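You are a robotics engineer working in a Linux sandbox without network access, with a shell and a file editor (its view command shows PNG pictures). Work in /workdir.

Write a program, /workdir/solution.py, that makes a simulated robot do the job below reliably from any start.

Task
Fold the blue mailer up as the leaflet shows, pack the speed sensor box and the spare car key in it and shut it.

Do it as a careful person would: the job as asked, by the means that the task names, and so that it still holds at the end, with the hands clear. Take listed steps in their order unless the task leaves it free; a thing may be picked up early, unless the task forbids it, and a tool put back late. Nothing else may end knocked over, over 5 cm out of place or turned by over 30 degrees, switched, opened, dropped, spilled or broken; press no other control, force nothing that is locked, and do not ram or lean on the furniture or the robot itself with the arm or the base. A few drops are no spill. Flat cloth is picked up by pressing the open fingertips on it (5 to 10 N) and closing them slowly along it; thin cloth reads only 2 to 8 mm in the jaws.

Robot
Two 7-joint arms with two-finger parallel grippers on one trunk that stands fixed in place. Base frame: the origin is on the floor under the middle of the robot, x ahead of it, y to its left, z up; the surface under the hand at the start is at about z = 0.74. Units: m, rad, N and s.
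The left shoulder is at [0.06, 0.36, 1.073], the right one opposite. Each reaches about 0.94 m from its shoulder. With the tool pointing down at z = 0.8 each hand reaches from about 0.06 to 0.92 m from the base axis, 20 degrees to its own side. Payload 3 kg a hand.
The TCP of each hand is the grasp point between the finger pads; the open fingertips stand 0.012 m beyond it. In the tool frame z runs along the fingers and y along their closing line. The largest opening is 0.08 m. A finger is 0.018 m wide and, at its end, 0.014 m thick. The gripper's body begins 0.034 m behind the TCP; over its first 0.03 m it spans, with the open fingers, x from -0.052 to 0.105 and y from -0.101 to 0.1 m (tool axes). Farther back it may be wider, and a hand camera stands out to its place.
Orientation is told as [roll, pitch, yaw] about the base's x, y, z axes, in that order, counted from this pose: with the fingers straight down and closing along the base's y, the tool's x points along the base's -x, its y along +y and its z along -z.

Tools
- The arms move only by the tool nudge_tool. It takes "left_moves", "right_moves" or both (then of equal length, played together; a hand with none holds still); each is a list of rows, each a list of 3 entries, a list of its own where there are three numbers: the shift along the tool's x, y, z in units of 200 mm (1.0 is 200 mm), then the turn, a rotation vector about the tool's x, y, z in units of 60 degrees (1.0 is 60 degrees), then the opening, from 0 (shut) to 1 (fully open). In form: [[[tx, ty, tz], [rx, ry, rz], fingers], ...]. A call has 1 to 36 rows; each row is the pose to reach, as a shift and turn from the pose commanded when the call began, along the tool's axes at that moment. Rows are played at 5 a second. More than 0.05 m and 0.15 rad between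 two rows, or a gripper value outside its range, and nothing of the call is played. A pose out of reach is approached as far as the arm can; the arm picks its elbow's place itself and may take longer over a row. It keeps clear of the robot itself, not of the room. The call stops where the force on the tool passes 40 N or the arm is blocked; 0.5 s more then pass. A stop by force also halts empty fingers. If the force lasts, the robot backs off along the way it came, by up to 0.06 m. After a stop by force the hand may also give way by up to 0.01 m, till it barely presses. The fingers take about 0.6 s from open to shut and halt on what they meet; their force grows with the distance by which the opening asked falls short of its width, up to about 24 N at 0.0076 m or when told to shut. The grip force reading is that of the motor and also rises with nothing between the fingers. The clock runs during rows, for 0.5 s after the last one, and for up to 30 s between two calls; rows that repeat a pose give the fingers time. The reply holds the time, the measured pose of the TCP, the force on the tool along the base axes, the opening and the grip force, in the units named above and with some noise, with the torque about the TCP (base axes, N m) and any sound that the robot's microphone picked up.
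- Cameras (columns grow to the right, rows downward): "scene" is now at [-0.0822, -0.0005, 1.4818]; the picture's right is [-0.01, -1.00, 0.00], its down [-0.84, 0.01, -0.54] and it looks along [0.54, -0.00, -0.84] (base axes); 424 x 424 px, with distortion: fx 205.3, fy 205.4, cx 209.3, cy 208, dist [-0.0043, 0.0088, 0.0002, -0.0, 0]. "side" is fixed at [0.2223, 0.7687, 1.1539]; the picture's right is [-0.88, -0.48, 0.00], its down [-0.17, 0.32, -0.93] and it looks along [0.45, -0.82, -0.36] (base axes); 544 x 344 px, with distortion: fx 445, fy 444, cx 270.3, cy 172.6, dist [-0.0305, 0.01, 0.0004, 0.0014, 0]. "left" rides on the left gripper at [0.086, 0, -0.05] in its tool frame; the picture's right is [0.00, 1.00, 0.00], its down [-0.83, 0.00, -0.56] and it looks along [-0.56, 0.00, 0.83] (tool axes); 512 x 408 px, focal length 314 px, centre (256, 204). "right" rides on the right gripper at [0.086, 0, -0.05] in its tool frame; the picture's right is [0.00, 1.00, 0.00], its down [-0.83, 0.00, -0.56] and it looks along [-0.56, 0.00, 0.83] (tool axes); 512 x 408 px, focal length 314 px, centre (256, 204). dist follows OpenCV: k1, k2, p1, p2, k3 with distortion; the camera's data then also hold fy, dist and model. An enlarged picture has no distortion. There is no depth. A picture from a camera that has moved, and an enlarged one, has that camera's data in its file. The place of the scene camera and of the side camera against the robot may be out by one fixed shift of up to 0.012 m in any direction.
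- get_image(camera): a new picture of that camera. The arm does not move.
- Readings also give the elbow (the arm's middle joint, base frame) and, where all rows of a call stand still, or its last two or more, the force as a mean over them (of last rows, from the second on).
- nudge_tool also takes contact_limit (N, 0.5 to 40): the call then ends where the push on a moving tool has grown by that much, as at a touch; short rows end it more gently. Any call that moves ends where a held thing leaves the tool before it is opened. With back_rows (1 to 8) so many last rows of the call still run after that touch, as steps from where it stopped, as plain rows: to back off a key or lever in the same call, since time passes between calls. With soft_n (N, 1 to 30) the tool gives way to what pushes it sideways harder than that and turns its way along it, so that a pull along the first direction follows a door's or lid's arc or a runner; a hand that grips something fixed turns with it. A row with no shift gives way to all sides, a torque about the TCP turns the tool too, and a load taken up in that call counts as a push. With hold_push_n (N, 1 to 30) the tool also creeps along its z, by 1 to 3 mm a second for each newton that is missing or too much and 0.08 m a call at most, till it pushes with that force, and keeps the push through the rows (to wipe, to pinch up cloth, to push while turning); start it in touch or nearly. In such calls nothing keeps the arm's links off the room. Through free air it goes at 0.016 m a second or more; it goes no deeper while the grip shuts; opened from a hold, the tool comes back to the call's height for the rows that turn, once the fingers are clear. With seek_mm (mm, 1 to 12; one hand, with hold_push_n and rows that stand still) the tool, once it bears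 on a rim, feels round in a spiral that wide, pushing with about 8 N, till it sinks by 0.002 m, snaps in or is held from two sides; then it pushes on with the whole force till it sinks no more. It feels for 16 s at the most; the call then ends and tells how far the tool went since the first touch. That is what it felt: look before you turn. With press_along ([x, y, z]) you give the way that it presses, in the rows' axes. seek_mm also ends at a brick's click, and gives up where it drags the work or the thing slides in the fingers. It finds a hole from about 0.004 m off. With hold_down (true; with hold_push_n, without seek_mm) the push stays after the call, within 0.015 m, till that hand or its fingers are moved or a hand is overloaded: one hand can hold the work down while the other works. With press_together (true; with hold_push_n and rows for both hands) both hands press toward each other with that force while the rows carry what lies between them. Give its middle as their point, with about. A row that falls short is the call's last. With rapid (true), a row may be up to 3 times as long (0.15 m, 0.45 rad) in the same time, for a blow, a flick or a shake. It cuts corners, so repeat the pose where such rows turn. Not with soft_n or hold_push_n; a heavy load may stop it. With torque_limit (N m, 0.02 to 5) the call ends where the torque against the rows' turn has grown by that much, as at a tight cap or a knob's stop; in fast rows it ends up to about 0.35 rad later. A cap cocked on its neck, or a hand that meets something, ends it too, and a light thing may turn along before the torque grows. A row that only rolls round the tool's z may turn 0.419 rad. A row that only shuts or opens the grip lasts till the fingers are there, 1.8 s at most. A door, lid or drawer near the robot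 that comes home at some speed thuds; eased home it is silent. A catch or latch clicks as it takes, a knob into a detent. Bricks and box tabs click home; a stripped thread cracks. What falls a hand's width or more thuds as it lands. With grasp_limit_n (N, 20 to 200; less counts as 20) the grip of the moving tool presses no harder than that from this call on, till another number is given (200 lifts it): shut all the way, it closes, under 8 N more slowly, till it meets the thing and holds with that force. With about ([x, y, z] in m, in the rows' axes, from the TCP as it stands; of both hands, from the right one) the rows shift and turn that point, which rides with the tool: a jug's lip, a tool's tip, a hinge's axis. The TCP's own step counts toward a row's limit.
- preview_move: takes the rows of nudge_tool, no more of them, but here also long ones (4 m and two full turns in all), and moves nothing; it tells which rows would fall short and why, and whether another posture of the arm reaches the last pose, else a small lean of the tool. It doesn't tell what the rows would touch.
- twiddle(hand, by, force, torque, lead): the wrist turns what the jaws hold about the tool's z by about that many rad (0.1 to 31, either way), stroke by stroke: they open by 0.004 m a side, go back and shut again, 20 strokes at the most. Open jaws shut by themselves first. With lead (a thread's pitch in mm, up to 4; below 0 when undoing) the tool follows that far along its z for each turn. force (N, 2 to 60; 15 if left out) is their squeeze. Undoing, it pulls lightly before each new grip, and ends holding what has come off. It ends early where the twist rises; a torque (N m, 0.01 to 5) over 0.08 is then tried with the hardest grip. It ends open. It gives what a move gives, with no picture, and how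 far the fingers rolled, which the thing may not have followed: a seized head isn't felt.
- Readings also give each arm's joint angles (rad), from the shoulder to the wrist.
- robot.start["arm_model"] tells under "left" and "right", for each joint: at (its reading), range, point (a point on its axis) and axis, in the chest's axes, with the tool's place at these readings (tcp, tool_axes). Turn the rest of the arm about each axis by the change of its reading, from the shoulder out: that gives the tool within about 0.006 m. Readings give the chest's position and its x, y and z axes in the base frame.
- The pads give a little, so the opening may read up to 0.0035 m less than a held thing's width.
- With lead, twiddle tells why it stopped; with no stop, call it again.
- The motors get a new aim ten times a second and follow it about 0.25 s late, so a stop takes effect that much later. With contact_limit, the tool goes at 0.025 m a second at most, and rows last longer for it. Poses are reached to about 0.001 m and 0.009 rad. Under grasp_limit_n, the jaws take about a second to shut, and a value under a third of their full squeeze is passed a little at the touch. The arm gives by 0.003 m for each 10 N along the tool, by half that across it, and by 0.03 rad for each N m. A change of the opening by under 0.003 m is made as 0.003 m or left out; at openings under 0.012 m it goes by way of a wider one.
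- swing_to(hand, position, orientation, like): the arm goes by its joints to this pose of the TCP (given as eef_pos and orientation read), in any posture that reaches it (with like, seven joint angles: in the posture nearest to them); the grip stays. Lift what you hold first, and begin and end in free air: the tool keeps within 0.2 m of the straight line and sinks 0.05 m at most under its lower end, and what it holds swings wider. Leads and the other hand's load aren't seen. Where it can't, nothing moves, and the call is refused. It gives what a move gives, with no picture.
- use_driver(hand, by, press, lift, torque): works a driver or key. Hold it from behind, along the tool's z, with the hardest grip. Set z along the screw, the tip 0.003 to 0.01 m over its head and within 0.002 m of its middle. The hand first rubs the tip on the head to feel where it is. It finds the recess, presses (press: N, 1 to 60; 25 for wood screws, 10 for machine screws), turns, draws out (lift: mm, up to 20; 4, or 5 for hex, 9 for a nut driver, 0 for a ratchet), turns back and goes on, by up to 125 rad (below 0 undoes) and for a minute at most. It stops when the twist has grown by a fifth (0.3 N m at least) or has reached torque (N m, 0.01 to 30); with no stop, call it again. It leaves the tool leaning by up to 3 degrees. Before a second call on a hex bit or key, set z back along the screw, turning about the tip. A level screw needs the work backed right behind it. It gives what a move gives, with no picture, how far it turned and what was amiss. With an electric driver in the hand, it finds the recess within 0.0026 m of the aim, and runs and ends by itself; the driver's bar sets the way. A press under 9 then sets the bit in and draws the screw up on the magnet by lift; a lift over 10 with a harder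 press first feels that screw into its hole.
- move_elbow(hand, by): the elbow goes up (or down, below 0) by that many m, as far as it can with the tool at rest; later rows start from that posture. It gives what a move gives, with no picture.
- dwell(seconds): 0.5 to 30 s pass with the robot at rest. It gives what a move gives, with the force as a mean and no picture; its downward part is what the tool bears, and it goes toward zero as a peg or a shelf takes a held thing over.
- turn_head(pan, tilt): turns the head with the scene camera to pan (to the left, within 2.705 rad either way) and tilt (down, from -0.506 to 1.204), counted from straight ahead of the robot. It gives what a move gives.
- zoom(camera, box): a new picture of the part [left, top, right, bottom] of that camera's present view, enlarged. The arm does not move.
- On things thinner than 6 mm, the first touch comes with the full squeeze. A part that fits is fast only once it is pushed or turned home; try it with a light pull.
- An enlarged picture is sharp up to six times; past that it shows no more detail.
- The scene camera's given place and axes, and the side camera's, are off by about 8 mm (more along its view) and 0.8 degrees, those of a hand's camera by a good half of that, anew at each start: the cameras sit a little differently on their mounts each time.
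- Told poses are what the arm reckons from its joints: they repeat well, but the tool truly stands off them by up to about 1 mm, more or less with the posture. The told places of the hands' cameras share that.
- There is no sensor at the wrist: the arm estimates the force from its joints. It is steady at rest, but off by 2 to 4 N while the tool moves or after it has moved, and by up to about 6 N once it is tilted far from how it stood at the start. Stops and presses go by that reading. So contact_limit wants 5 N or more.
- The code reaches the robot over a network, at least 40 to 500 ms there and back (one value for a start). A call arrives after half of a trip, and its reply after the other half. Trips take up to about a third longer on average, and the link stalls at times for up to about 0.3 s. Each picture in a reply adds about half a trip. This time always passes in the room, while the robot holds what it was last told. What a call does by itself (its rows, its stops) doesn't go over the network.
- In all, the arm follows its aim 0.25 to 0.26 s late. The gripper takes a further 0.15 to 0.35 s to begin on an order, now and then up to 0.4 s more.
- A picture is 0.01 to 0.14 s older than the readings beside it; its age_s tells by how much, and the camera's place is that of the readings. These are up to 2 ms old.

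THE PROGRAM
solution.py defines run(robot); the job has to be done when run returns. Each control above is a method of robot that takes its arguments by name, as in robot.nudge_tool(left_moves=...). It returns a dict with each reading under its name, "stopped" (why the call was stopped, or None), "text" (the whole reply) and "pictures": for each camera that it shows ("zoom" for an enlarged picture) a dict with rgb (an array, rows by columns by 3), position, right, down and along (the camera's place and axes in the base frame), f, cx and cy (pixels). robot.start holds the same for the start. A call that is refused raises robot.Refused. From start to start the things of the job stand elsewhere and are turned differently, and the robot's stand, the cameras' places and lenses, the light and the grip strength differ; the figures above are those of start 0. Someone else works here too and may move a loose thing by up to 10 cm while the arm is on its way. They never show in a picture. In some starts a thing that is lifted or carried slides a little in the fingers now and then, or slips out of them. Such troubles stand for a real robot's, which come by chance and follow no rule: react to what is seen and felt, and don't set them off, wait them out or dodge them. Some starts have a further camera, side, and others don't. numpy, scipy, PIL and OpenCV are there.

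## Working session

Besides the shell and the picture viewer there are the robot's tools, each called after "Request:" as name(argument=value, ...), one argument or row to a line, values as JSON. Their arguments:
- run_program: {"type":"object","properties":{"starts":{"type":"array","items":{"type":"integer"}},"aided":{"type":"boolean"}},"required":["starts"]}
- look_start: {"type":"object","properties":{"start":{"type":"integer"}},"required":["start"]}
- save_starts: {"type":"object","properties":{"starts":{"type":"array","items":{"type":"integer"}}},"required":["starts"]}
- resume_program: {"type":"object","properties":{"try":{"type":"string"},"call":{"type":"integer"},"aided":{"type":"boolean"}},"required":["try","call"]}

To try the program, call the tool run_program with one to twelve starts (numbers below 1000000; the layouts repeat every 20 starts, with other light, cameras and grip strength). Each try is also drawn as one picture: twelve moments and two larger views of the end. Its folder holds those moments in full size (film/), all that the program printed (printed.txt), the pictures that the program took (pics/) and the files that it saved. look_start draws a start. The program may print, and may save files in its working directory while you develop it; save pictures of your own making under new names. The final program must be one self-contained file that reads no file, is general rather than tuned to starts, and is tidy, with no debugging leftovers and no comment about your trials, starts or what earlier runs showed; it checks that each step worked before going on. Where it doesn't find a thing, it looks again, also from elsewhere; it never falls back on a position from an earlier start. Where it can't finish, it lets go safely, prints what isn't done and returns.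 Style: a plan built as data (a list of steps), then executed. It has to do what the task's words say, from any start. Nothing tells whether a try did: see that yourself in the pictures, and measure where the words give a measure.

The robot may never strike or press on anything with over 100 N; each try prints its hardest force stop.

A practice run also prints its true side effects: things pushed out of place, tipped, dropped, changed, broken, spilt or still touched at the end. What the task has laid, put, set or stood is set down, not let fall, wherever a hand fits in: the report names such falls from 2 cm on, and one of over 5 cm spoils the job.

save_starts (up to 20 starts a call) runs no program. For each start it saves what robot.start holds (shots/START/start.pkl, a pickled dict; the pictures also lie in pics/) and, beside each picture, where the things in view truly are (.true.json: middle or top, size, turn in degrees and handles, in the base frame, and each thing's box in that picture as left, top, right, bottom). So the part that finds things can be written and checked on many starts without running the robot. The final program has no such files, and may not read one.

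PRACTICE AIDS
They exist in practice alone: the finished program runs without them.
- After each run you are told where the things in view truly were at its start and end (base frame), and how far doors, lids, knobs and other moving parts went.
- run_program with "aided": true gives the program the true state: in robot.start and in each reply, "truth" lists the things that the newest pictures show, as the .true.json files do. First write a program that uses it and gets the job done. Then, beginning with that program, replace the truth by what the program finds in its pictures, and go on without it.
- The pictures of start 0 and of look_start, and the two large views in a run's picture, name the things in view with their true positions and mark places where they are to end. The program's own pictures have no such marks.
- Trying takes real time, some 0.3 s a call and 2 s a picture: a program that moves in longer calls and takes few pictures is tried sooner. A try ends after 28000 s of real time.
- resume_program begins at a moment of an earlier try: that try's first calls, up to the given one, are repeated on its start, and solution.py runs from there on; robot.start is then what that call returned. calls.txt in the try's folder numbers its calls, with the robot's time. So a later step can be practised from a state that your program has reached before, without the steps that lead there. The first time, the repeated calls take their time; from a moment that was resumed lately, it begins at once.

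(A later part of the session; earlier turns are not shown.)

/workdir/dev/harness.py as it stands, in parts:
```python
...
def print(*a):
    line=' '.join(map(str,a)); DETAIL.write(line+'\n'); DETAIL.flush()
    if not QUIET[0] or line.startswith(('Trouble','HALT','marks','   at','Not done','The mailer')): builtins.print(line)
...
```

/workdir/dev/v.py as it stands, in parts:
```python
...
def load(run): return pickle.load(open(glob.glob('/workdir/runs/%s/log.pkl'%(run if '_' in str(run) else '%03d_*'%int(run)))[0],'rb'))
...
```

Request:
run_program(
  starts=[100,101,103,104,105,108,109,111],
  aided=true,
)

```text
start 100: the program ran to its end; ended at 829 s after 327 calls; force stops 0; side effects: speed sensor box was let fall 3 cm into its place; picture: runs/084_start100/film.png
truly, at the start (base frame, m): blue mailer middle [0.609, 0.063, 0.741], turned -63.0 degrees; speed sensor box middle [0.615, 0.286, 0.75], turned 163.0 degrees; blue mailer inside top [0.612, 0.065, 0.743], turned -63.0 degrees; spare car key middle [0.542, -0.192, 0.748], turned -29.0 degrees; blue mailer right inner wall middle [0.694, -0.102, 0.741], turned to -0.0 degrees (shut 90.0, open 0.0); blue mailer right front ear middle [0.586, -0.069, 0.741], turned to -0.0 degrees (shut 90.0, open 0.0); blue mailer right wall top middle [0.679, -0.073, 0.741], turned to -0.0 degrees (shut 90.0, open 0.0); blue mailer right outer wall middle [0.663, -0.043, 0.741], turned to -0.0 degrees (shut 90.0, open 0.0); blue mailer left inner wall middle [0.524, 0.229, 0.741], turned to -0.0 degrees (shut 90.0, open 0.0); blue mailer left wall top middle [0.539, 0.199, 0.741], turned to -0.0 degrees (shut 90.0, open 0.0); blue mailer right back ear middle [0.73, 0.004, 0.741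], turned to 0.0 degrees (shut 90.0, open 0.0); blue mailer front wall middle [0.536, 0.026, 0.741], turned to 0.0 degrees (shut 90.0, open 0.0); blue mailer left outer wall middle [0.555, 0.169, 0.741], turned to -0.0 degrees (shut 90.0, open 0.0); blue mailer left front ear middle [0.488, 0.122, 0.741], turned to -0.0 degrees (shut 90.0, open 0.0); blue mailer left back ear middle [0.632, 0.196, 0.741], turned to 0.0 degrees (shut 90.0, open 0.0); blue mailer back wall middle [0.682, 0.101, 0.741], turned to -0.0 degrees (shut 90.0, open 0.0)
truly, at the end (base frame, m): blue mailer middle [0.602, 0.001, 0.741], turned -89.0 degrees; speed sensor box middle [0.628, -0.01, 0.753], turned 91.0 degrees; blue mailer inside top [0.606, 0.001, 0.743], turned -89.0 degrees; spare car key middle [0.575, -0.001, 0.751], turned 91.0 degrees; blue mailer left wall top middle [0.6, 0.086, 0.803], turned to 84.6 degrees (shut 90.0, open 0.0); blue mailer right wall top middle [0.604, -0.085, 0.803], turned to 81.6 degrees (shut 90.0, open 0.0); blue mailer left front ear middle [0.57, 0.085, 0.771], turned to 89.4 degrees (shut 90.0, open 0.0); blue mailer right front ear middle [0.574, -0.085, 0.771], turned to 89.5 degrees (shut 90.0, open 0.0); blue mailer left outer wall middle [0.6, 0.089, 0.772], turned to 89.6 degrees (shut 90.0, open 0.0); blue mailer right outer wall middle [0.604, -0.088, 0.772], turned to 89.6 degrees (shut 90.0, open 0.0); blue mailer left inner wall middle [0.6, 0.082, 0.773], turned to 94.7 degrees (shut 90.0, open 0.0); blue mailer right inner wall middle [0.604, -0.081, 0.774], turned to 97.7 degrees (shut 90.0, open 0.0); blue mailer left lid wing middle [0.601, 0.076, 0.778], turned to 93.1 degrees (shut 90.0, open 0.0); blue mailer right lid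 wing middle [0.605, -0.074, 0.778], turned to 95.0 degrees (shut 90.0, open 0.0); blue mailer left back ear middle [0.628, 0.086, 0.77], turned to 89.5 degrees (shut 90.0, open 0.0); blue mailer right back ear middle [0.632, -0.084, 0.77], turned to 89.5 degrees (shut 90.0, open 0.0)
truly, parts that move: blue mailer right inner wall turns from 90 (shut) to 0 (open) degrees: -0 at the start, -0 to 106.3 on the way, 97.7 at the end; blue mailer right front ear turns from 90 (shut) to 0 (open) degrees: -0 at the start, -0.7 to 158.9 on the way, 89.5 at the end; blue mailer right wall top turns from 90 (shut) to 0 (open) degrees: -0 at the start, -0.3 to 97.7 on the way, 81.6 at the end; blue mailer right outer wall turns from 90 (shut) to 0 (open) degrees: -0 at the start, -0.2 to 90 on the way, 89.6 at the end; blue mailer left inner wall turns from 90 (shut) to 0 (open) degrees: -0 at the start, -0 to 102.1 on the way, 94.7 at the end; blue mailer left wall top turns from 90 (shut) to 0 (open) degrees: -0 at the start, -0 to 99 on the way, 84.6 at the end; blue mailer right back ear turns from 90 (shut) to 0 (open) degrees: 0 at the start, -35 to 150.2 on the way, 89.5 at the end; blue mailer front wall turns from 90 (shut) to 0 (open) degrees: 0 at the start, -2.4 to 134.6 on the way, 89.3 at the end
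marks 0:0 1:22 2:33 3:50 4:67 5:79 6:95 7:111 8:124 9:132 10:141 11:158 12:162 13:179 14:204 15:234 16:251 17:276 18:287 19:301 20:307 end:327

start 101: the program ran to its end; ended at 760 s after 335 calls; force stops 0; side effects: speed sensor box was let fall 3 cm into its place; picture: runs/084_start101/film.png
truly, at the start (base frame, m): blue mailer middle [0.597, 0.02, 0.741], turned 147.0 degrees; speed sensor box middle [0.568, 0.241, 0.75], turned -132.0 degrees; blue mailer inside top [0.595, 0.017, 0.743], turned 147.0 degrees; spare car key middle [0.726, -0.47, 0.748], turned 129.0 degrees; blue mailer left lid wing middle [0.591, -0.17, 0.741], turned to 0.0 degrees (shut 90.0, open 0.0); blue mailer right front ear middle [0.551, 0.146, 0.741], turned to -0.0 degrees (shut 90.0, open 0.0); blue mailer left back ear middle [0.643, -0.106, 0.741], turned to 0.0 degrees (shut 90.0, open 0.0); blue mailer front wall middle [0.642, 0.089, 0.741], turned to 0.0 degrees (shut 90.0, open 0.0); blue mailer tuck flap middle [0.466, -0.18, 0.741], turned to -0.0 degrees (shut 90.0, open 0.0); blue mailer lid middle [0.508, -0.116, 0.741], turned to -0.0 degrees (shut 90.0, open 0.0); blue mailer left inner wall middle [0.753, -0.081, 0.741], turned to -0.0 degrees (shut 90.0, open 0.0); blue mailer left wall top middle [0.725, -0.063, 0.741], turned to -0.0 degrees (shut 90.0, open 0.0); blue mailer left outer wall middle [0.697, -0.045, 0.741], turned to -0.0 degrees (shut 90.0, open 0.0); blue mailer right outer wall middle [0.497, 0.085, 0.741], turned to -0.0 degrees (shut 90.0, open 0.0); blue mailer left front ear middle [0.731, 0.029, 0.741], turned to -0.0 degrees (shut 90.0, open 0.0); blue mailer back wall middle [0.552, -0.049, 0.741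], turned to -0.0 degrees (shut 90.0, open 0.0)
truly, at the end (base frame, m): blue mailer middle [0.603, -0.003, 0.741], turned -92.0 degrees; speed sensor box middle [0.63, -0.012, 0.753], turned 87.0 degrees; blue mailer inside top [0.607, -0.003, 0.743], turned -92.0 degrees; spare car key middle [0.576, -0.002, 0.751], turned -93.0 degrees; blue mailer right wall top middle [0.6, -0.088, 0.803], turned to 80.0 degrees (shut 90.0, open 0.0); blue mailer left wall top middle [0.605, 0.082, 0.803], turned to 82.3 degrees (shut 90.0, open 0.0); blue mailer right outer wall middle [0.6, -0.091, 0.772], turned to 89.6 degrees (shut 90.0, open 0.0); blue mailer right front ear middle [0.57, -0.087, 0.771], turned to 89.5 degrees (shut 90.0, open 0.0); blue mailer left outer wall middle [0.606, 0.086, 0.772], turned to 89.6 degrees (shut 90.0, open 0.0); blue mailer right inner wall middle [0.6, -0.084, 0.774], turned to 99.2 degrees (shut 90.0, open 0.0); blue mailer left front ear middle [0.576, 0.083, 0.771], turned to 89.4 degrees (shut 90.0, open 0.0); blue mailer right back ear middle [0.628, -0.089, 0.77], turned to 89.5 degrees (shut 90.0, open 0.0); blue mailer right lid wing middle [0.601, -0.078, 0.778], turned to 94.8 degrees (shut 90.0, open 0.0); blue mailer left inner wall middle [0.605, 0.079, 0.774], turned to 96.9 degrees (shut 90.0, open 0.0); blue mailer left lid wing middle [0.606, 0.073, 0.778], turned to 92.8 degrees (shut 90.0, open 0.0); blue mailer left back ear middle [0.634, 0.081, 0.77], turned to 89.5 degrees (shut 90.0, open 0.0)
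truly, parts that move: blue mailer left lid wing turns from 90 (shut) to 0 (open) degrees: 0 at the start, -1.3 to 159.5 on the way, 92.8 at the end; blue mailer right front ear turns from 90 (shut) to 0 (open) degrees: -0 at the start, -0.9 to 161.3 on the way, 89.5 at the end; blue mailer left back ear turns from 90 (shut) to 0 (open) degrees: 0 at the start, -30.8 to 153.2 on the way, 89.5 at the end; blue mailer front wall turns from 90 (shut) to 0 (open) degrees: 0 at the start, -2.5 to 134.7 on the way, 89.3 at the end; blue mailer tuck flap turns from 90 (shut) to 0 (open) degrees: -0 at the start, -0 to 107.4 on the way, 88.1 at the end; blue mailer lid turns from 90 (shut) to 0 (open) degrees: -0 at the start, -4.2 to 91.5 on the way, 91.5 at the end; blue mailer left inner wall turns from 90 (shut) to 0 (open) degrees: -0 at the start, -0 to 107.7 on the way, 96.9 at the end; blue mailer left wall top turns from 90 (shut) to 0 (open) degrees: -0 at the start, -0 to 98.2 on the way, 82.3 at the end
marks 0:0 1:22 2:33 3:50 4:67 5:87 6:103 7:119 8:132 9:140 10:149 11:166 12:170 13:187 14:212 15:242 16:259 17:284 18:295 19:309 20:315 end:335

start 103: the program ran to its end; ended at 715 s after 328 calls; force stops 0; side effects: none; picture: runs/084_start103/film.png
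truly, at the start (base frame, m): blue mailer middle [0.593, 0.055, 0.741], turned -91.0 degrees; speed sensor box middle [0.495, 0.365, 0.75], turned 70.0 degrees; blue mailer inside top [0.597, 0.055, 0.743], turned -91.0 degrees; spare car key middle [0.528, -0.232, 0.748], turned -64.0 degrees; blue mailer right inner wall middle [0.591, -0.131, 0.741], turned to -0.0 degrees (shut 90.0, open 0.0); blue mailer right wall top middle [0.591, -0.098, 0.741], turned to -0.0 degrees (shut 90.0, open 0.0); blue mailer right outer wall middle [0.592, -0.064, 0.741], turned to -0.0 degrees (shut 90.0, open 0.0); blue mailer right back ear middle [0.672, -0.053, 0.741], turned to 0.0 degrees (shut 90.0, open 0.0); blue mailer right front ear middle [0.511, -0.052, 0.741], turned to -0.0 degrees (shut 90.0, open 0.0); blue mailer left inner wall middle [0.594, 0.241, 0.741], turned to -0.0 degrees (shut 90.0, open 0.0); blue mailer right lid wing middle [0.754, -0.046, 0.741], turned to 0.0 degrees (shut 90.0, open 0.0); blue mailer left wall top middle [0.594, 0.208, 0.741], turned to -0.0 degrees (shut 90.0, open 0.0); blue mailer left outer wall middle [0.594, 0.174, 0.741], turned to -0.0 degrees (shut 90.0, open 0.0); blue mailer back wall middle [0.675, 0.054, 0.741], turned to -0.0 degrees (shut 90.0, open 0.0); blue mailer front wall middle [0.511, 0.056, 0.741], turned to 0.0 degrees (shut 90.0, open 0.0); blue mailer left front ear middle [0.513, 0.163, 0.741], turned to -0.0 degrees (shut 90.0, open 0.0)
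truly, at the end (base frame, m): blue mailer middle [0.603, -0.001, 0.741], turned -91.0 degrees; speed sensor box middle [0.632, -0.005, 0.753], turned 88.0 degrees; blue mailer inside top [0.607, -0.001, 0.743], turned -91.0 degrees; spare car key middle [0.577, 0.0, 0.751], turned -91.0 degrees; blue mailer right wall top middle [0.601, -0.086, 0.803], turned to 80.0 degrees (shut 90.0, open 0.0); blue mailer left wall top middle [0.605, 0.085, 0.803], turned to 83.5 degrees (shut 90.0, open 0.0); blue mailer right front ear middle [0.572, -0.085, 0.771], turned to 89.5 degrees (shut 90.0, open 0.0); blue mailer left front ear middle [0.576, 0.085, 0.771], turned to 89.4 degrees (shut 90.0, open 0.0); blue mailer right outer wall middle [0.601, -0.089, 0.772], turned to 89.6 degrees (shut 90.0, open 0.0); blue mailer left outer wall middle [0.605, 0.088, 0.772], turned to 89.6 degrees (shut 90.0, open 0.0); blue mailer right inner wall middle [0.601, -0.082, 0.774], turned to 99.2 degrees (shut 90.0, open 0.0); blue mailer left inner wall middle [0.605, 0.081, 0.774], turned to 95.8 degrees (shut 90.0, open 0.0); blue mailer right lid wing middle [0.602, -0.076, 0.778], turned to 95.4 degrees (shut 90.0, open 0.0); blue mailer left lid wing middle [0.606, 0.075, 0.778], turned to 92.4 degrees (shut 90.0, open 0.0); blue mailer right back ear middle [0.629, -0.086, 0.77], turned to 89.5 degrees (shut 90.0, open 0.0); blue mailer left back ear middle [0.633, 0.084, 0.77], turned to 89.5 degrees (shut 90.0, open 0.0)
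truly, parts that move: blue mailer right inner wall turns from 90 (shut) to 0 (open) degrees: -0 at the start, -0 to 110.2 on the way, 99.2 at the end; blue mailer right wall top turns from 90 (shut) to 0 (open) degrees: -0 at the start, -0.3 to 97.2 on the way, 80 at the end; blue mailer right outer wall turns from 90 (shut) to 0 (open) degrees: -0 at the start, -0.2 to 90.2 on the way, 89.6 at the end; blue mailer right back ear turns from 90 (shut) to 0 (open) degrees: 0 at the start, -32.7 to 152.4 on the way, 89.5 at the end; blue mailer right front ear turns from 90 (shut) to 0 (open) degrees: -0 at the start, -0 to 160.8 on the way, 89.5 at the end; blue mailer left inner wall turns from 90 (shut) to 0 (open) degrees: -0 at the start, -0 to 107.8 on the way, 95.8 at the end; blue mailer right lid wing turns from 90 (shut) to 0 (open) degrees: 0 at the start, -1.5 to 164 on the way, 95.4 at the end; blue mailer left wall top turns from 90 (shut) to 0 (open) degrees: -0 at the start, -0 to 98.3 on the way, 83.5 at the end
marks 0:0 1:22 2:33 3:50 4:68 5:79 6:95 7:111 8:124 9:132 10:141 11:158 12:162 13:180 14:205 15:235 16:252 17:277 18:288 19:302 20:308 end:328

start 104: the program ran to its end; ended at 741 s after 328 calls; force stops 0; side effects: speed sensor box was let fall 3 cm into its place; picture: runs/084_start104/film.png
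truly, at the start (base frame, m): blue mailer middle [0.632, -0.071, 0.741], turned -115.0 degrees; speed sensor box middle [0.601, 0.309, 0.75], turned 49.0 degrees; blue mailer inside top [0.635, -0.073, 0.743], turned -115.0 degrees; spare car key middle [0.645, -0.322, 0.748], turned -160.0 degrees; blue mailer right inner wall middle [0.554, -0.24, 0.741], turned to -0.0 degrees (shut 90.0, open 0.0); blue mailer right wall top middle [0.568, -0.21, 0.741], turned to -0.0 degrees (shut 90.0, open 0.0); blue mailer right outer wall middle [0.582, -0.179, 0.741], turned to -0.0 degrees (shut 90.0, open 0.0); blue mailer right back ear middle [0.66, -0.202, 0.741], turned to 0.0 degrees (shut 90.0, open 0.0); blue mailer right front ear middle [0.514, -0.135, 0.741], turned to -0.0 degrees (shut 90.0, open 0.0); blue mailer right lid wing middle [0.738, -0.229, 0.741], turned to 0.0 degrees (shut 90.0, open 0.0); blue mailer back wall middle [0.706, -0.105, 0.741], turned to -0.0 degrees (shut 90.0, open 0.0); blue mailer front wall middle [0.558, -0.037, 0.741], turned to 0.0 degrees (shut 90.0, open 0.0); blue mailer left front ear middle [0.604, 0.06, 0.741], turned to -0.0 degrees (shut 90.0, open 0.0); blue mailer lid middle [0.779, -0.139, 0.741], turned to -0.0 degrees (shut 90.0, open 0.0); blue mailer left inner wall middle [0.709, 0.098, 0.741], turned to -0.0 degrees (shut 90.0, open 0.0); blue mailer left wall top middle [0.696, 0.068, 0.741], turned to -0.0 degrees (shut 90.0, open 0.0)
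truly, at the end (base frame, m): blue mailer middle [0.599, 0.005, 0.741], turned -87.0 degrees; speed sensor box middle [0.628, -0.002, 0.753], turned -87.0 degrees; blue mailer inside top [0.603, 0.005, 0.743], turned -87.0 degrees; spare car key middle [0.574, 0.004, 0.751], turned -87.0 degrees; blue mailer left wall top middle [0.595, 0.09, 0.803], turned to 81.0 degrees (shut 90.0, open 0.0); blue mailer right wall top middle [0.603, -0.081, 0.803], turned to 80.9 degrees (shut 90.0, open 0.0); blue mailer left outer wall middle [0.594, 0.093, 0.772], turned to 89.6 degrees (shut 90.0, open 0.0); blue mailer left front ear middle [0.565, 0.088, 0.771], turned to 89.5 degrees (shut 90.0, open 0.0); blue mailer left inner wall middle [0.595, 0.086, 0.774], turned to 98.3 degrees (shut 90.0, open 0.0); blue mailer left back ear middle [0.623, 0.091, 0.77], turned to 89.5 degrees (shut 90.0, open 0.0); blue mailer left lid wing middle [0.596, 0.081, 0.778], turned to 92.6 degrees (shut 90.0, open 0.0); blue mailer right outer wall middle [0.603, -0.084, 0.772], turned to 89.6 degrees (shut 90.0, open 0.0); blue mailer right front ear middle [0.574, -0.082, 0.771], turned to 89.5 degrees (shut 90.0, open 0.0); blue mailer right inner wall middle [0.603, -0.077, 0.774], turned to 98.3 degrees (shut 90.0, open 0.0); blue mailer right lid wing middle [0.604, -0.071, 0.778], turned to 94.6 degrees (shut 90.0, open 0.0); blue mailer right back ear middle [0.631, -0.079, 0.77], turned to 89.5 degrees (shut 90.0, open 0.0)
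truly, parts that move: blue mailer right inner wall turns from 90 (shut) to 0 (open) degrees: -0 at the start, -0 to 108.2 on the way, 98.3 at the end; blue mailer right wall top turns from 90 (shut) to 0 (open) degrees: -0 at the start, -0.3 to 97.7 on the way, 80.9 at the end; blue mailer right outer wall turns from 90 (shut) to 0 (open) degrees: -0 at the start, -0.2 to 90 on the way, 89.6 at the end; blue mailer right back ear turns from 90 (shut) to 0 (open) degrees: 0 at the start, -34.3 to 148.7 on the way, 89.5 at the end; blue mailer right front ear turns from 90 (shut) to 0 (open) degrees: -0 at the start, -0 to 162 on the way, 89.5 at the end; blue mailer right lid wing turns from 90 (shut) to 0 (open) degrees: 0 at the start, -1.3 to 162.1 on the way, 94.6 at the end; blue mailer back wall turns from 90 (shut) to 0 (open) degrees: -0 at the start, -0.5 to 150 on the way, 91.2 at the end; blue mailer front wall turns from 90 (shut) to 0 (open) degrees: 0 at the start, -2.4 to 132.8 on the way, 89.3 at the end
marks 0:0 1:22 2:33 3:50 4:67 5:78 6:94 7:110 8:123 9:131 10:140 11:157 12:161 13:179 14:205 15:235 16:252 17:277 18:288 19:302 20:308 end:328

start 105: the program ran to its end; ended at 271 s after 193 calls; force stops 1, the hardest at 42 N; side effects: none; picture: runs/084_start105/film.png
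truly, at the start (base frame, m): blue mailer middle [0.57, -0.122, 0.741], turned -150.0 degrees; speed sensor box middle [0.569, 0.211, 0.75], turned -163.0 degrees; blue mailer inside top [0.572, -0.126, 0.743], turned -150.0 degrees; spare car key middle [0.549, -0.449, 0.748], turned 28.0 degrees; blue mailer left front ear middle [0.623, 0.001, 0.741], turned to -0.0 degrees (shut 90.0, open 0.0); blue mailer front wall middle [0.529, -0.051, 0.741], turned to 0.0 degrees (shut 90.0, open 0.0); blue mailer right back ear middle [0.517, -0.245, 0.741], turned to 0.0 degrees (shut 90.0, open 0.0); blue mailer right lid wing middle [0.565, -0.312, 0.741], turned to 0.0 degrees (shut 90.0, open 0.0); blue mailer right inner wall middle [0.409, -0.215, 0.741], turned to -0.0 degrees (shut 90.0, open 0.0); blue mailer left outer wall middle [0.673, -0.063, 0.741], turned to -0.0 degrees (shut 90.0, open 0.0); blue mailer right wall top middle [0.437, -0.198, 0.741], turned to -0.0 degrees (shut 90.0, open 0.0); blue mailer left wall top middle [0.702, -0.046, 0.741], turned to -0.0 degrees (shut 90.0, open 0.0); blue mailer right outer wall middle [0.467, -0.181, 0.741], turned to -0.0 degrees (shut 90.0, open 0.0); blue mailer left inner wall middle [0.731, -0.03, 0.741], turned to -0.0 degrees (shut 90.0, open 0.0); blue mailer right front ear middle [0.437, -0.106, 0.741], turned to -0.0 degrees (shut 90.0, open 0.0); blue mailer back wall middle [0.611, -0.193, 0.741], turned to -0.0 degrees (shut 90.0, open 0.0)
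truly, at the end (base frame, m): blue mailer middle [0.459, -0.008, 0.741], turned -90.0 degrees; speed sensor box middle [0.623, 0.44, 0.75], turned -180.0 degrees; blue mailer inside top [0.463, -0.008, 0.743], turned -90.0 degrees; spare car key middle [0.506, -0.44, 0.748], turned 90.0 degrees; blue mailer right wall top middle [0.459, -0.161, 0.742], turned to 0.0 degrees (shut 90.0, open 0.0); blue mailer right outer wall middle [0.459, -0.127, 0.742], turned to 0.0 degrees (shut 90.0, open 0.0); blue mailer right back ear middle [0.533, -0.115, 0.76], turned to 0.0 degrees (shut 90.0, open 0.0); blue mailer right inner wall middle [0.459, -0.194, 0.742], turned to 0.0 degrees (shut 90.0, open 0.0); blue mailer right lid wing middle [0.596, -0.107, 0.813], turned to 0.0 degrees (shut 90.0, open 0.0); blue mailer right front ear middle [0.378, -0.115, 0.741], turned to 0.0 degrees (shut 90.0, open 0.0); blue mailer back wall middle [0.534, -0.008, 0.761], turned to 39.5 degrees (shut 90.0, open 0.0); blue mailer lid middle [0.596, -0.008, 0.813], turned to 0.7 degrees (shut 90.0, open 0.0); blue mailer front wall middle [0.377, -0.008, 0.741], turned to -1.4 degrees (shut 90.0, open 0.0); blue mailer tuck flap middle [0.654, -0.008, 0.863], turned to 1.4 degrees (shut 90.0, open 0.0); blue mailer left inner wall middle [0.459, 0.178, 0.742], turned to -0.0 degrees (shut 90.0, open 0.0); blue mailer left wall top middle [0.459, 0.145, 0.742], turned to 0.0 degrees (shut 90.0, open 0.0)
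truly, parts that move: blue mailer left front ear turns from 90 (shut) to 0 (open) degrees: -0 at the start, -0.3 to -0 on the way, -0.3 at the end; blue mailer front wall turns from 90 (shut) to 0 (open) degrees: 0 at the start, -2.4 to 0.1 on the way, -1.4 at the end; blue mailer right back ear turns from 90 (shut) to 0 (open) degrees: 0 at the start, 0 to 0 on the way, 0 at the end; blue mailer right lid wing turns from 90 (shut) to 0 (open) degrees: 0 at the start, 0 to 0 on the way, 0 at the end; blue mailer right inner wall turns from 90 (shut) to 0 (open) degrees: -0 at the start, -0 to -0 on the way, 0 at the end; blue mailer left outer wall turns from 90 (shut) to 0 (open) degrees: -0 at the start, -0 to -0 on the way, 0 at the end; blue mailer right wall top turns from 90 (shut) to 0 (open) degrees: -0 at the start, -0 to -0 on the way, 0 at the end; blue mailer left wall top turns from 90 (shut) to 0 (open) degrees: -0 at the start, -0 to -0 on the way, 0 at the end
Trouble at 'fold up the front wall': stopped in row 5 (right hand): the force on the tool passed its limit at 42 N (the readings are from after the stop); the commanded pose is now the measured one
Trouble at 'fold up the front wall': left hand out of reach, approached as far as the arm can: row 1 (row 1: joint 5, 6 at its end (1 is at the shoulder); short by 0.032 m and 0.035 rad)
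Trouble at 'fold up the front wall': left hand out of reach, approached as far as the arm can: row 1 (row 1: joint 5, 6 at its end (1 is at the shoulder); short by 0.03 m and 0.035 rad)
Trouble at 'fold up the front wall': left hand out of reach, approached as far as the arm can: row 1 (row 1: joint 5, 6 at its end (1 is at the shoulder); short by 0.033 m and 0.052 rad)
HALT Trouble('gave up')
   at [('run', 1456), ('test', 1516), ('steps', 1447)]
marks 0:0 1:22 2:33 3:50 4:67 5:79 6:95 end:193

start 108: the program ran to its end; ended at 895 s after 400 calls; force stops 0; side effects: speed sensor box was let fall 3 cm into its place; picture: runs/084_start108/film.png
truly, at the start (base frame, m): blue mailer middle [0.616, -0.066, 0.741], turned -111.0 degrees; speed sensor box middle [0.544, 0.201, 0.75], turned -94.0 degrees; blue mailer inside top [0.619, -0.068, 0.743], turned -111.0 degrees; spare car key middle [0.558, -0.342, 0.748], turned -62.0 degrees; blue mailer right inner wall middle [0.55, -0.24, 0.741], turned to -0.0 degrees (shut 90.0, open 0.0); blue mailer right wall top middle [0.562, -0.209, 0.741], turned to -0.0 degrees (shut 90.0, open 0.0); blue mailer left front ear middle [0.578, 0.063, 0.741], turned to -0.0 degrees (shut 90.0, open 0.0); blue mailer right outer wall middle [0.574, -0.178, 0.741], turned to -0.0 degrees (shut 90.0, open 0.0); blue mailer right back ear middle [0.653, -0.195, 0.741], turned to 0.0 degrees (shut 90.0, open 0.0); blue mailer right front ear middle [0.502, -0.139, 0.741], turned to -0.0 degrees (shut 90.0, open 0.0); blue mailer front wall middle [0.539, -0.038, 0.741], turned to 0.0 degrees (shut 90.0, open 0.0); blue mailer left wall top middle [0.67, 0.077, 0.741], turned to -0.0 degrees (shut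 90.0, open 0.0); blue mailer left outer wall middle [0.658, 0.045, 0.741], turned to -0.0 degrees (shut 90.0, open 0.0); blue mailer left inner wall middle [0.681, 0.108, 0.741], turned to -0.0 degrees (shut 90.0, open 0.0); blue mailer right lid wing middle [0.733, -0.217, 0.741], turned to 0.0 degrees (shut 90.0, open 0.0); blue mailer back wall middle [0.693, -0.095, 0.741], turned to -0.0 degrees (shut 90.0, open 0.0)
truly, at the end (base frame, m): blue mailer middle [0.601, -0.001, 0.741], turned -90.0 degrees; speed sensor box middle [0.629, -0.013, 0.753], turned -90.0 degrees; blue mailer inside top [0.605, -0.001, 0.743], turned -90.0 degrees; spare car key middle [0.574, 0.001, 0.751], turned -90.0 degrees; blue mailer right wall top middle [0.601, -0.086, 0.803], turned to 83.8 degrees (shut 90.0, open 0.0); blue mailer left wall top middle [0.601, 0.084, 0.803], turned to 84.0 degrees (shut 90.0, open 0.0); blue mailer right outer wall middle [0.601, -0.089, 0.772], turned to 89.6 degrees (shut 90.0, open 0.0); blue mailer left outer wall middle [0.601, 0.088, 0.772], turned to 89.6 degrees (shut 90.0, open 0.0); blue mailer right front ear middle [0.572, -0.086, 0.771], turned to 89.4 degrees (shut 90.0, open 0.0); blue mailer right inner wall middle [0.601, -0.082, 0.774], turned to 95.5 degrees (shut 90.0, open 0.0); blue mailer left inner wall middle [0.601, 0.081, 0.774], turned to 95.2 degrees (shut 90.0, open 0.0); blue mailer left lid wing middle [0.603, 0.075, 0.778], turned to 92.5 degrees (shut 90.0, open 0.0); blue mailer right lid wing middle [0.602, -0.076, 0.778], turned to 95.1 degrees (shut 90.0, open 0.0); blue mailer right back ear middle [0.629, -0.086, 0.77], turned to 89.5 degrees (shut 90.0, open 0.0); blue mailer lid middle [0.602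, -0.001, 0.8], turned to 91.5 degrees (shut 90.0, open 0.0); blue mailer front wall middle [0.549, -0.001, 0.772], turned to 89.3 degrees (shut 90.0, open 0.0)
truly, parts that move: blue mailer right inner wall turns from 90 (shut) to 0 (open) degrees: -0 at the start, -0 to 98.5 on the way, 95.5 at the end; blue mailer right wall top turns from 90 (shut) to 0 (open) degrees: -0 at the start, -0.3 to 98.8 on the way, 83.8 at the end; blue mailer left front ear turns from 90 (shut) to 0 (open) degrees: -0 at the start, -0 to 157.1 on the way, 89.4 at the end; blue mailer right outer wall turns from 90 (shut) to 0 (open) degrees: -0 at the start, -0 to 90.3 on the way, 89.6 at the end; blue mailer right back ear turns from 90 (shut) to 0 (open) degrees: 0 at the start, -35 to 152 on the way, 89.5 at the end; blue mailer right front ear turns from 90 (shut) to 0 (open) degrees: -0 at the start, -0 to 161 on the way, 89.4 at the end; blue mailer front wall turns from 90 (shut) to 0 (open) degrees: 0 at the start, -2.5 to 133.1 on the way, 89.3 at the end; blue mailer left wall top turns from 90 (shut) to 0 (open) degrees: -0 at the start, -0 to 98.3 on the way, 84 at the end
Trouble at 'pack the spare car key': stopped in row 6 (right hand): the held thing left the tool; the commanded pose is now the measured one
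marks 0:0 1:22 2:33 3:50 4:68 5:79 6:95 7:111 8:124 9:132 10:141 11:158 12:162 13:178 14:204 15:234 16:251 17:349 18:360 19:374 20:380 end:400

start 109: the program ran to its end; ended at 823 s after 388 calls; force stops 1, the hardest at 40 N; side effects: speed sensor box was let fall 3 cm into its place; picture: runs/084_start109/film.png
truly, at the start (base frame, m): blue mailer middle [0.644, -0.092, 0.741], turned 101.0 degrees; speed sensor box middle [0.712, 0.174, 0.75], turned -17.0 degrees; blue mailer inside top [0.64, -0.093, 0.743], turned 101.0 degrees; spare car key middle [0.68, -0.361, 0.748], turned -32.0 degrees; blue mailer left inner wall middle [0.679, -0.275, 0.741], turned to -0.0 degrees (shut 90.0, open 0.0); blue mailer left wall top middle [0.673, -0.242, 0.741], turned to -0.0 degrees (shut 90.0, open 0.0); blue mailer left back ear middle [0.585, -0.213, 0.741], turned to 0.0 degrees (shut 90.0, open 0.0); blue mailer left outer wall middle [0.666, -0.209, 0.741], turned to -0.0 degrees (shut 90.0, open 0.0); blue mailer left lid wing middle [0.503, -0.22, 0.741], turned to 0.0 degrees (shut 90.0, open 0.0); blue mailer right inner wall middle [0.609, 0.09, 0.741], turned to -0.0 degrees (shut 90.0, open 0.0); blue mailer right wall top middle [0.615, 0.058, 0.741], turned to -0.0 degrees (shut 90.0, open 0.0); blue mailer right back ear middle [0.545, -0.002, 0.741], turned to 0.0 degrees (shut 90.0, open 0.0); blue mailer left front ear middle [0.743, -0.183, 0.741], turned to -0.0 degrees (shut 90.0, open 0.0); blue mailer right outer wall middle [0.622, 0.025, 0.741], turned to -0.0 degrees (shut 90.0, open 0.0); blue mailer right lid wing middle [0.466, -0.025, 0.741], turned to 0.0 degrees (shut 90.0, open 0.0); blue mailer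 back wall middle [0.563, -0.107, 0.741], turned to -0.0 degrees (shut 90.0, open 0.0)
truly, at the end (base frame, m): blue mailer middle [0.606, -0.002, 0.741], turned -90.0 degrees; speed sensor box middle [0.634, -0.013, 0.753], turned -90.0 degrees; blue mailer inside top [0.61, -0.002, 0.743], turned -90.0 degrees; spare car key middle [0.58, -0.001, 0.751], turned 90.0 degrees; blue mailer right wall top middle [0.606, -0.087, 0.803], turned to 81.1 degrees (shut 90.0, open 0.0); blue mailer left wall top middle [0.606, 0.084, 0.803], turned to 79.4 degrees (shut 90.0, open 0.0); blue mailer right outer wall middle [0.606, -0.09, 0.772], turned to 89.6 degrees (shut 90.0, open 0.0); blue mailer right front ear middle [0.577, -0.087, 0.771], turned to 89.5 degrees (shut 90.0, open 0.0); blue mailer left outer wall middle [0.606, 0.087, 0.772], turned to 89.6 degrees (shut 90.0, open 0.0); blue mailer right inner wall middle [0.606, -0.083, 0.774], turned to 98.1 degrees (shut 90.0, open 0.0); blue mailer right lid wing middle [0.608, -0.077, 0.778], turned to 93.3 degrees (shut 90.0, open 0.0); blue mailer left inner wall middle [0.606, 0.08, 0.774], turned to 99.8 degrees (shut 90.0, open 0.0); blue mailer right back ear middle [0.635, -0.087, 0.77], turned to 89.5 degrees (shut 90.0, open 0.0); blue mailer left lid wing middle [0.607, 0.074, 0.778], turned to 92.9 degrees (shut 90.0, open 0.0); blue mailer lid middle [0.607, -0.002, 0.8], turned to 91.5 degrees (shut 90.0, open 0.0); blue mailer front wall middle [0.554, -0.002, 0.772], turned to 89.2 degrees (shut 90.0, open 0.0)
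truly, parts that move: blue mailer left inner wall turns from 90 (shut) to 0 (open) degrees: -0 at the start, -0 to 108.5 on the way, 99.8 at the end; blue mailer left wall top turns from 90 (shut) to 0 (open) degrees: -0 at the start, -0 to 98.1 on the way, 79.4 at the end; blue mailer left back ear turns from 90 (shut) to 0 (open) degrees: 0 at the start, -30.5 to 153.1 on the way, 89.5 at the end; blue mailer left outer wall turns from 90 (shut) to 0 (open) degrees: -0 at the start, -0 to 89.9 on the way, 89.6 at the end; blue mailer left lid wing turns from 90 (shut) to 0 (open) degrees: 0 at the start, -1.1 to 159.7 on the way, 92.9 at the end; blue mailer right inner wall turns from 90 (shut) to 0 (open) degrees: -0 at the start, -0 to 108 on the way, 98.1 at the end; blue mailer right wall top turns from 90 (shut) to 0 (open) degrees: -0 at the start, -0.2 to 92.7 on the way, 81.1 at the end; blue mailer right back ear turns from 90 (shut) to 0 (open) degrees: 0 at the start, -30.5 to 147.9 on the way, 89.5 at the end
Trouble at 'fold over and lock the right wall': stopped in row 12 (right hand): the force on the tool passed its limit at 40 N (the readings are from after the stop); the commanded pose is now the measured one
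Trouble at 'pack the spare car key': the spare car key slides in the fingers
marks 0:0 1:22 2:33 3:50 4:67 5:87 6:103 7:119 8:132 9:140 10:149 11:166 12:170 13:211 14:236 15:266 16:283 17:337 18:348 19:362 20:368 end:388

start 111: the program ran to its end; ended at 702 s after 326 calls; force stops 0; side effects: speed sensor box was let fall 4 cm into its place; picture: runs/084_start111/film.png
truly, at the start (base frame, m): blue mailer middle [0.661, 0.151, 0.741], turned -151.0 degrees; speed sensor box middle [0.617, 0.321, 0.75], turned -169.0 degrees; blue mailer inside top [0.663, 0.148, 0.743], turned -151.0 degrees; spare car key middle [0.633, -0.133, 0.748], turned 80.0 degrees; blue mailer right lid wing middle [0.653, -0.039, 0.741], turned to 0.0 degrees (shut 90.0, open 0.0); blue mailer right back ear middle [0.606, 0.029, 0.741], turned to 0.0 degrees (shut 90.0, open 0.0); blue mailer right inner wall middle [0.498, 0.062, 0.741], turned to -0.0 degrees (shut 90.0, open 0.0); blue mailer right wall top middle [0.527, 0.077, 0.741], turned to -0.0 degrees (shut 90.0, open 0.0); blue mailer right outer wall middle [0.557, 0.094, 0.741], turned to -0.0 degrees (shut 90.0, open 0.0); blue mailer lid middle [0.739, 0.009, 0.741], turned to -0.0 degrees (shut 90.0, open 0.0); blue mailer tuck flap middle [0.777, -0.058, 0.741], turned to -0.0 degrees (shut 90.0, open 0.0); blue mailer right front ear middle [0.528, 0.17, 0.741], turned to -0.0 degrees (shut 90.0, open 0.0); blue mailer back wall middle [0.701, 0.079, 0.741], turned to -0.0 degrees (shut 90.0, open 0.0); blue mailer front wall middle [0.622, 0.223, 0.741], turned to 0.0 degrees (shut 90.0, open 0.0); blue mailer left front ear middle [0.716, 0.274, 0.741], turned to -0.0 degrees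 (shut 90.0, open 0.0); blue mailer left lid wing middle [0.826, 0.057, 0.741], turned to 0.0 degrees (shut 90.0, open 0.0)
truly, at the end (base frame, m): blue mailer middle [0.599, 0.001, 0.741], turned -88.0 degrees; speed sensor box middle [0.627, -0.007, 0.753], turned 92.0 degrees; blue mailer inside top [0.603, 0.001, 0.743], turned -88.0 degrees; spare car key middle [0.574, 0.0, 0.751], turned 92.0 degrees; blue mailer left wall top middle [0.596, 0.086, 0.803], turned to 81.4 degrees (shut 90.0, open 0.0); blue mailer right wall top middle [0.603, -0.084, 0.803], turned to 81.8 degrees (shut 90.0, open 0.0); blue mailer left front ear middle [0.567, 0.085, 0.771], turned to 89.5 degrees (shut 90.0, open 0.0); blue mailer right front ear middle [0.573, -0.085, 0.771], turned to 89.5 degrees (shut 90.0, open 0.0); blue mailer left outer wall middle [0.596, 0.09, 0.772], turned to 89.6 degrees (shut 90.0, open 0.0); blue mailer right outer wall middle [0.603, -0.087, 0.772], turned to 89.6 degrees (shut 90.0, open 0.0); blue mailer left inner wall middle [0.596, 0.083, 0.774], turned to 97.8 degrees (shut 90.0, open 0.0); blue mailer left lid wing middle [0.598, 0.077, 0.778], turned to 92.5 degrees (shut 90.0, open 0.0); blue mailer right inner wall middle [0.602, -0.08, 0.774], turned to 97.5 degrees (shut 90.0, open 0.0); blue mailer left back ear middle [0.624, 0.087, 0.77], turned to 89.5 degrees (shut 90.0, open 0.0); blue mailer right lid wing middle [0.604, -0.074, 0.778], turned to 94.9 degrees (shut 90.0, open 0.0); blue mailer right back ear middle [0.631, -0.083, 0.77], turned to 89.5 degrees (shut 90.0, open 0.0)
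truly, parts that move: blue mailer right lid wing turns from 90 (shut) to 0 (open) degrees: 0 at the start, -1.3 to 163.4 on the way, 94.9 at the end; blue mailer right back ear turns from 90 (shut) to 0 (open) degrees: 0 at the start, -34.6 to 150.6 on the way, 89.5 at the end; blue mailer right inner wall turns from 90 (shut) to 0 (open) degrees: -0 at the start, -0 to 99.6 on the way, 97.5 at the end; blue mailer right wall top turns from 90 (shut) to 0 (open) degrees: -0 at the start, -0.3 to 97.4 on the way, 81.8 at the end; blue mailer right outer wall turns from 90 (shut) to 0 (open) degrees: -0 at the start, -0.1 to 89.7 on the way, 89.6 at the end; blue mailer lid turns from 90 (shut) to 0 (open) degrees: -0 at the start, -4 to 91.5 on the way, 91.5 at the end; blue mailer tuck flap turns from 90 (shut) to 0 (open) degrees: -0 at the start, -0 to 108.2 on the way, 88.1 at the end; blue mailer right front ear turns from 90 (shut) to 0 (open) degrees: -0 at the start, -0.4 to 162 on the way, 89.5 at the end
marks 0:0 1:22 2:33 3:50 4:67 5:79 6:95 7:111 8:124 9:132 10:141 11:158 12:162 13:178 14:203 15:233 16:250 17:275 18:286 19:300 20:306 end:326
```

```bash
cd /workdir; awk '/^== 5/,/HALT/' runs/084_start105/detail.txt | cut -c1-170 | head -30; cat > /tmp/q.py <<'EOF'
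import pickle,glob,numpy as np,json
np.set_printoptions(precision=1,suppress=True,linewidth=200)
L=pickle.load(open('runs/084_start105/log.pkl','rb'))
for e in [e for e in L if e[0]=='q' and 94<=e[1]<=128]: print(e[1],np.array(e[3]),np.array(e[4]),np.round(e[6]))
EOF
python3 /tmp/q.py; sed -n 96,128p runs/084_start105/calls.txt | awk '{printf "%s:%s ",$1,$4}'
```

```text
== 5 raise_back t183 n95 back 40 | 457 -9 0 | j1 -0.3 -0.3
   fit mis 0.000 err [-0.2 -0.6 -0.1] back 2
   [104] stopped: stopped in row 5 (right hand): the force on the tool passed its limit at 42 N (the readings are from after the stop); the commanded pose is now the me
Trouble at 'fold up the front wall': stopped in row 5 (right hand): the force on the tool passed its limit at 42 N (the readings are from after the stop); the commanded p
   trouble t200 n105 back 40 | 459 -8 0 | j1 2.2 0.2 | lag [0. 0. 0.] F [-2. -0. -3.] gap 79.9
   trouble t200 n105 back 40 | 459 -8 0 | j1 2.2 0.2 | lag [1.5 1.3 8.9] F [-0.  4.  7.] gap 69.5
   [112] left hand out of reach, approached as far as the arm can: row 5 (row 5: joint 6 at its end (1 is at the shoulder); short by 0.022 m and 0.07 rad)
   [113] left hand out of reach, approached as far as the arm can: row 3 (row 3: joint 5, 6 at its end (1 is at the shoulder); short by 0.041 m and 0.035 rad)
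   trouble t211 n114 back 40 | 459 -8 0 | j1 1.4 0.2 | lag [0. 0. 0.] F [-1. -1. -1.] gap 65.0
   trouble t211 n114 back 40 | 459 -8 0 | j1 1.4 0.2 | lag [1.2 1.3 8.8] F [-2. -2.  9.] gap 69.7
   [120] left hand out of reach, approached as far as the arm can: row 1 (row 1: joint 5, 6 at its end (1 is at the shoulder); short by 0.007 m and 0.0 rad)
   [121] left hand out of reach, approached as far as the arm can: row 1 (row 1: joint 5, 6 at its end (1 is at the shoulder); short by 0.027 m and 0.07 rad)
   [122] left hand out of reach, approached as far as the arm can: row 1 (row 1: joint 5, 6 at its end (1 is at the shoulder); short by 0.021 m and 0.017 rad)
   trouble t216 n123 back 40 | 459 -8 0 | j1 1.3 0.2 | lag [0. 0. 0.] F [-0.  0. -0.] gap 61.0
   trouble t216 n123 back 40 | 459 -8 0 | j1 1.3 0.2 | lag [1.2 1.3 8.8] F [-2. -2. 11.] gap 69.7
   [129] left hand out of reach, approached as far as the arm can: row 1 (row 1: joint 5, 6 at its end (1 is at the shoulder); short by 0.01 m and 0.0 rad)
   [130] left hand out of reach, approached as far as the arm can: row 1 (row 1: joint 5, 6 at its end (1 is at the shoulder); short by 0.027 m and 0.07 rad)
   [131] left hand out of reach, approached as far as the arm can: row 1 (row 1: joint 5, 6 at its end (1 is at the shoulder); short by 0.027 m and 0.035 rad)
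   fit mis 0.000 err [-0.4 -0.2 -0.2] back 2 front -9
   [133] left hand out of reach, approached as far as the arm can: row 1 (row 1: joint 5, 6 at its end (1 is at the shoulder); short by 0.032 m and 0.035 rad)
Trouble at 'fold up the front wall': left hand out of reach, approached as far as the arm can: row 1 (row 1: joint 5, 6 at its end (1 is at the shoulder); short by 0.032 
   trouble t225 n134 back 40 | 459 -8 0 | j1 1.4 0.1 | lag [0. 0. 0.] F [-2.  0. -2.] gap 54.0
   trouble t225 n134 back 40 | 459 -8 0 | j1 1.4 0.1 | lag [0. 0. 0.] F [-0.  2.  3.] gap 66.8
   [140] left hand out of reach, approached as far as the arm can: row 1 (row 1: joint 5, 6 at its end (1 is at the shoulder); short by 0.01 m and 0.0 rad)
   [141] left hand out of reach, approached as far as the arm can: row 1 (row 1: joint 5, 6 at its end (1 is at the shoulder); short by 0.026 m and 0.07 rad)
   [142] left hand out of reach, approached as far as the arm can: row 1 (row 1: joint 5, 6 at its end (1 is at the shoulder); short by 0.031 m and 0.035 rad)
   trouble t231 n143 back 40 | 459 -8 0 | j1 1.4 0.1 | lag [0. 0. 0.] F [-2. -2. -0.] gap 50.9
   trouble t231 n143 back 40 | 459 -8 0 | j1 1.4 0.1 | lag [ 0.  -0.2  0. ] F [-1.  2.  2.] gap 66.8
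   [149] left hand out of reach, approached as far as the arm can: row 1 (row 1: joint 5, 6 at its end (1 is at the shoulder); short by 0.01 m and 0.0 rad)
   [150] left hand out of reach, approached as far as the arm can: row 1 (row 1: joint 5, 6 at its end (1 is at the shoulder); short by 0.026 m and 0.07 rad)
94 [-0.3 -0.1  0.3  2.5  0.   0.7 -0. ] [-0.3 -0.1  0.3  2.5  0.   0.7 -0. ] [1. 3. 2.]
96 [-0.3 -0.1  0.3  2.5  0.   0.7 -0. ] [-0.3 -0.1  0.3  2.5  0.   0.7 -0. ] [1. 2. 3.]
97 [-0.3 -0.1  0.3  2.5  0.   0.7 -0. ] [-0.3 -0.1  0.3  2.5  0.   0.7 -0. ] [1. 2. 3.]
98 [-0.3 -0.1  0.3  2.5  0.   0.7 -0. ] [-0.3 -0.1  0.3  2.5  0.   0.7 -0. ] [2. 2. 3.]
100 [-0.1 -0.1  0.1  2.5  0.   0.7 -0. ] [-0.3 -0.1  0.3  2.5  0.   0.7 -0. ] [2. 0. 2.]
101 [-0.   0.   0.4  2.8 -1.   0.1  1.4] [ 0.1  0.5  0.5  2.2 -0.2  0.7  0.7] [-1.  1.  1.]
103 [-0.   0.   0.4  2.8 -1.   0.1  1.4] [ 0.2  0.6  0.4  2.2 -0.2  0.6  0.8] [-7. -8. 27.]
104 [ 2.2  0.8 -1.1  2.9 -0.3 -0.4  1.7] [ 0.2  0.6  0.4  2.2 -0.2  0.6  0.8] [-0.  4.  7.]
110 [ 2.2  0.8 -1.1  2.9 -0.3 -0.4  1.7] [ 0.2  0.6  0.4  2.2 -0.2  0.6  0.8] [-2.  1.  8.]
111 [ 2.6  0.6 -1.4  3.  -0.3 -0.2  1.6] [ 0.2  0.6  0.4  2.2 -0.2  0.6  0.8] [-2.  1.  8.]
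112 [ 1.5 -0.  -0.5  2.5  2.7 -0.6 -1.7] [ 0.2  0.6  0.4  2.2 -0.2  0.6  0.8] [-2.  0.  8.]
113 [ 1.4 -0.1 -0.7  2.5  2.9 -0.6 -2.2] [ 0.2  0.6  0.4  2.2 -0.2  0.6  0.8] [-2. -2.  9.]
119 [ 1.4 -0.1 -0.7  2.5  2.9 -0.6 -2.2] [ 0.2  0.6  0.4  2.2 -0.2  0.6  0.8] [-2. -1. 10.]
120 [ 1.2 -0.1 -0.5  2.5  2.9 -0.6 -2.2] [ 0.2  0.6  0.4  2.2 -0.2  0.6  0.8] [-1. -1.  8.]
121 [ 1.2 -0.1 -0.5  2.5  2.8 -0.6 -2.2] [ 0.2  0.6  0.4  2.2 -0.2  0.6  0.8] [-2. -2. 10.]
122 [ 1.3 -0.1 -0.7  2.5  2.9 -0.6 -2.3] [ 0.2  0.6  0.4  2.2 -0.2  0.6  0.8] [-2. -2. 11.]
128 [ 1.3 -0.1 -0.7  2.5  2.9 -0.6 -2.3] [ 0.2  0.6  0.4  2.2 -0.2  0.6  0.8] [-2. -1. 10.]
96:nudge_tool 97:swing_to 98:swing_to 99:zoom 100:swing_to 101:nudge_tool 102:zoom 103:nudge_tool 104:nudge_tool 105:get_image 106:get_image 107:zoom 108:get_image 109:zoom 110:nudge_tool 111:nudge_tool 112:nudge_tool 113:nudge_tool 114:get_image 115:get_image 116:zoom 117:get_image 118:zoom 119:nudge_tool 120:nudge_tool 121:nudge_tool 122:nudge_tool 123:get_image 124:get_image 125:zoom 126:get_image 127:zoom 128:nudge_tool 
```

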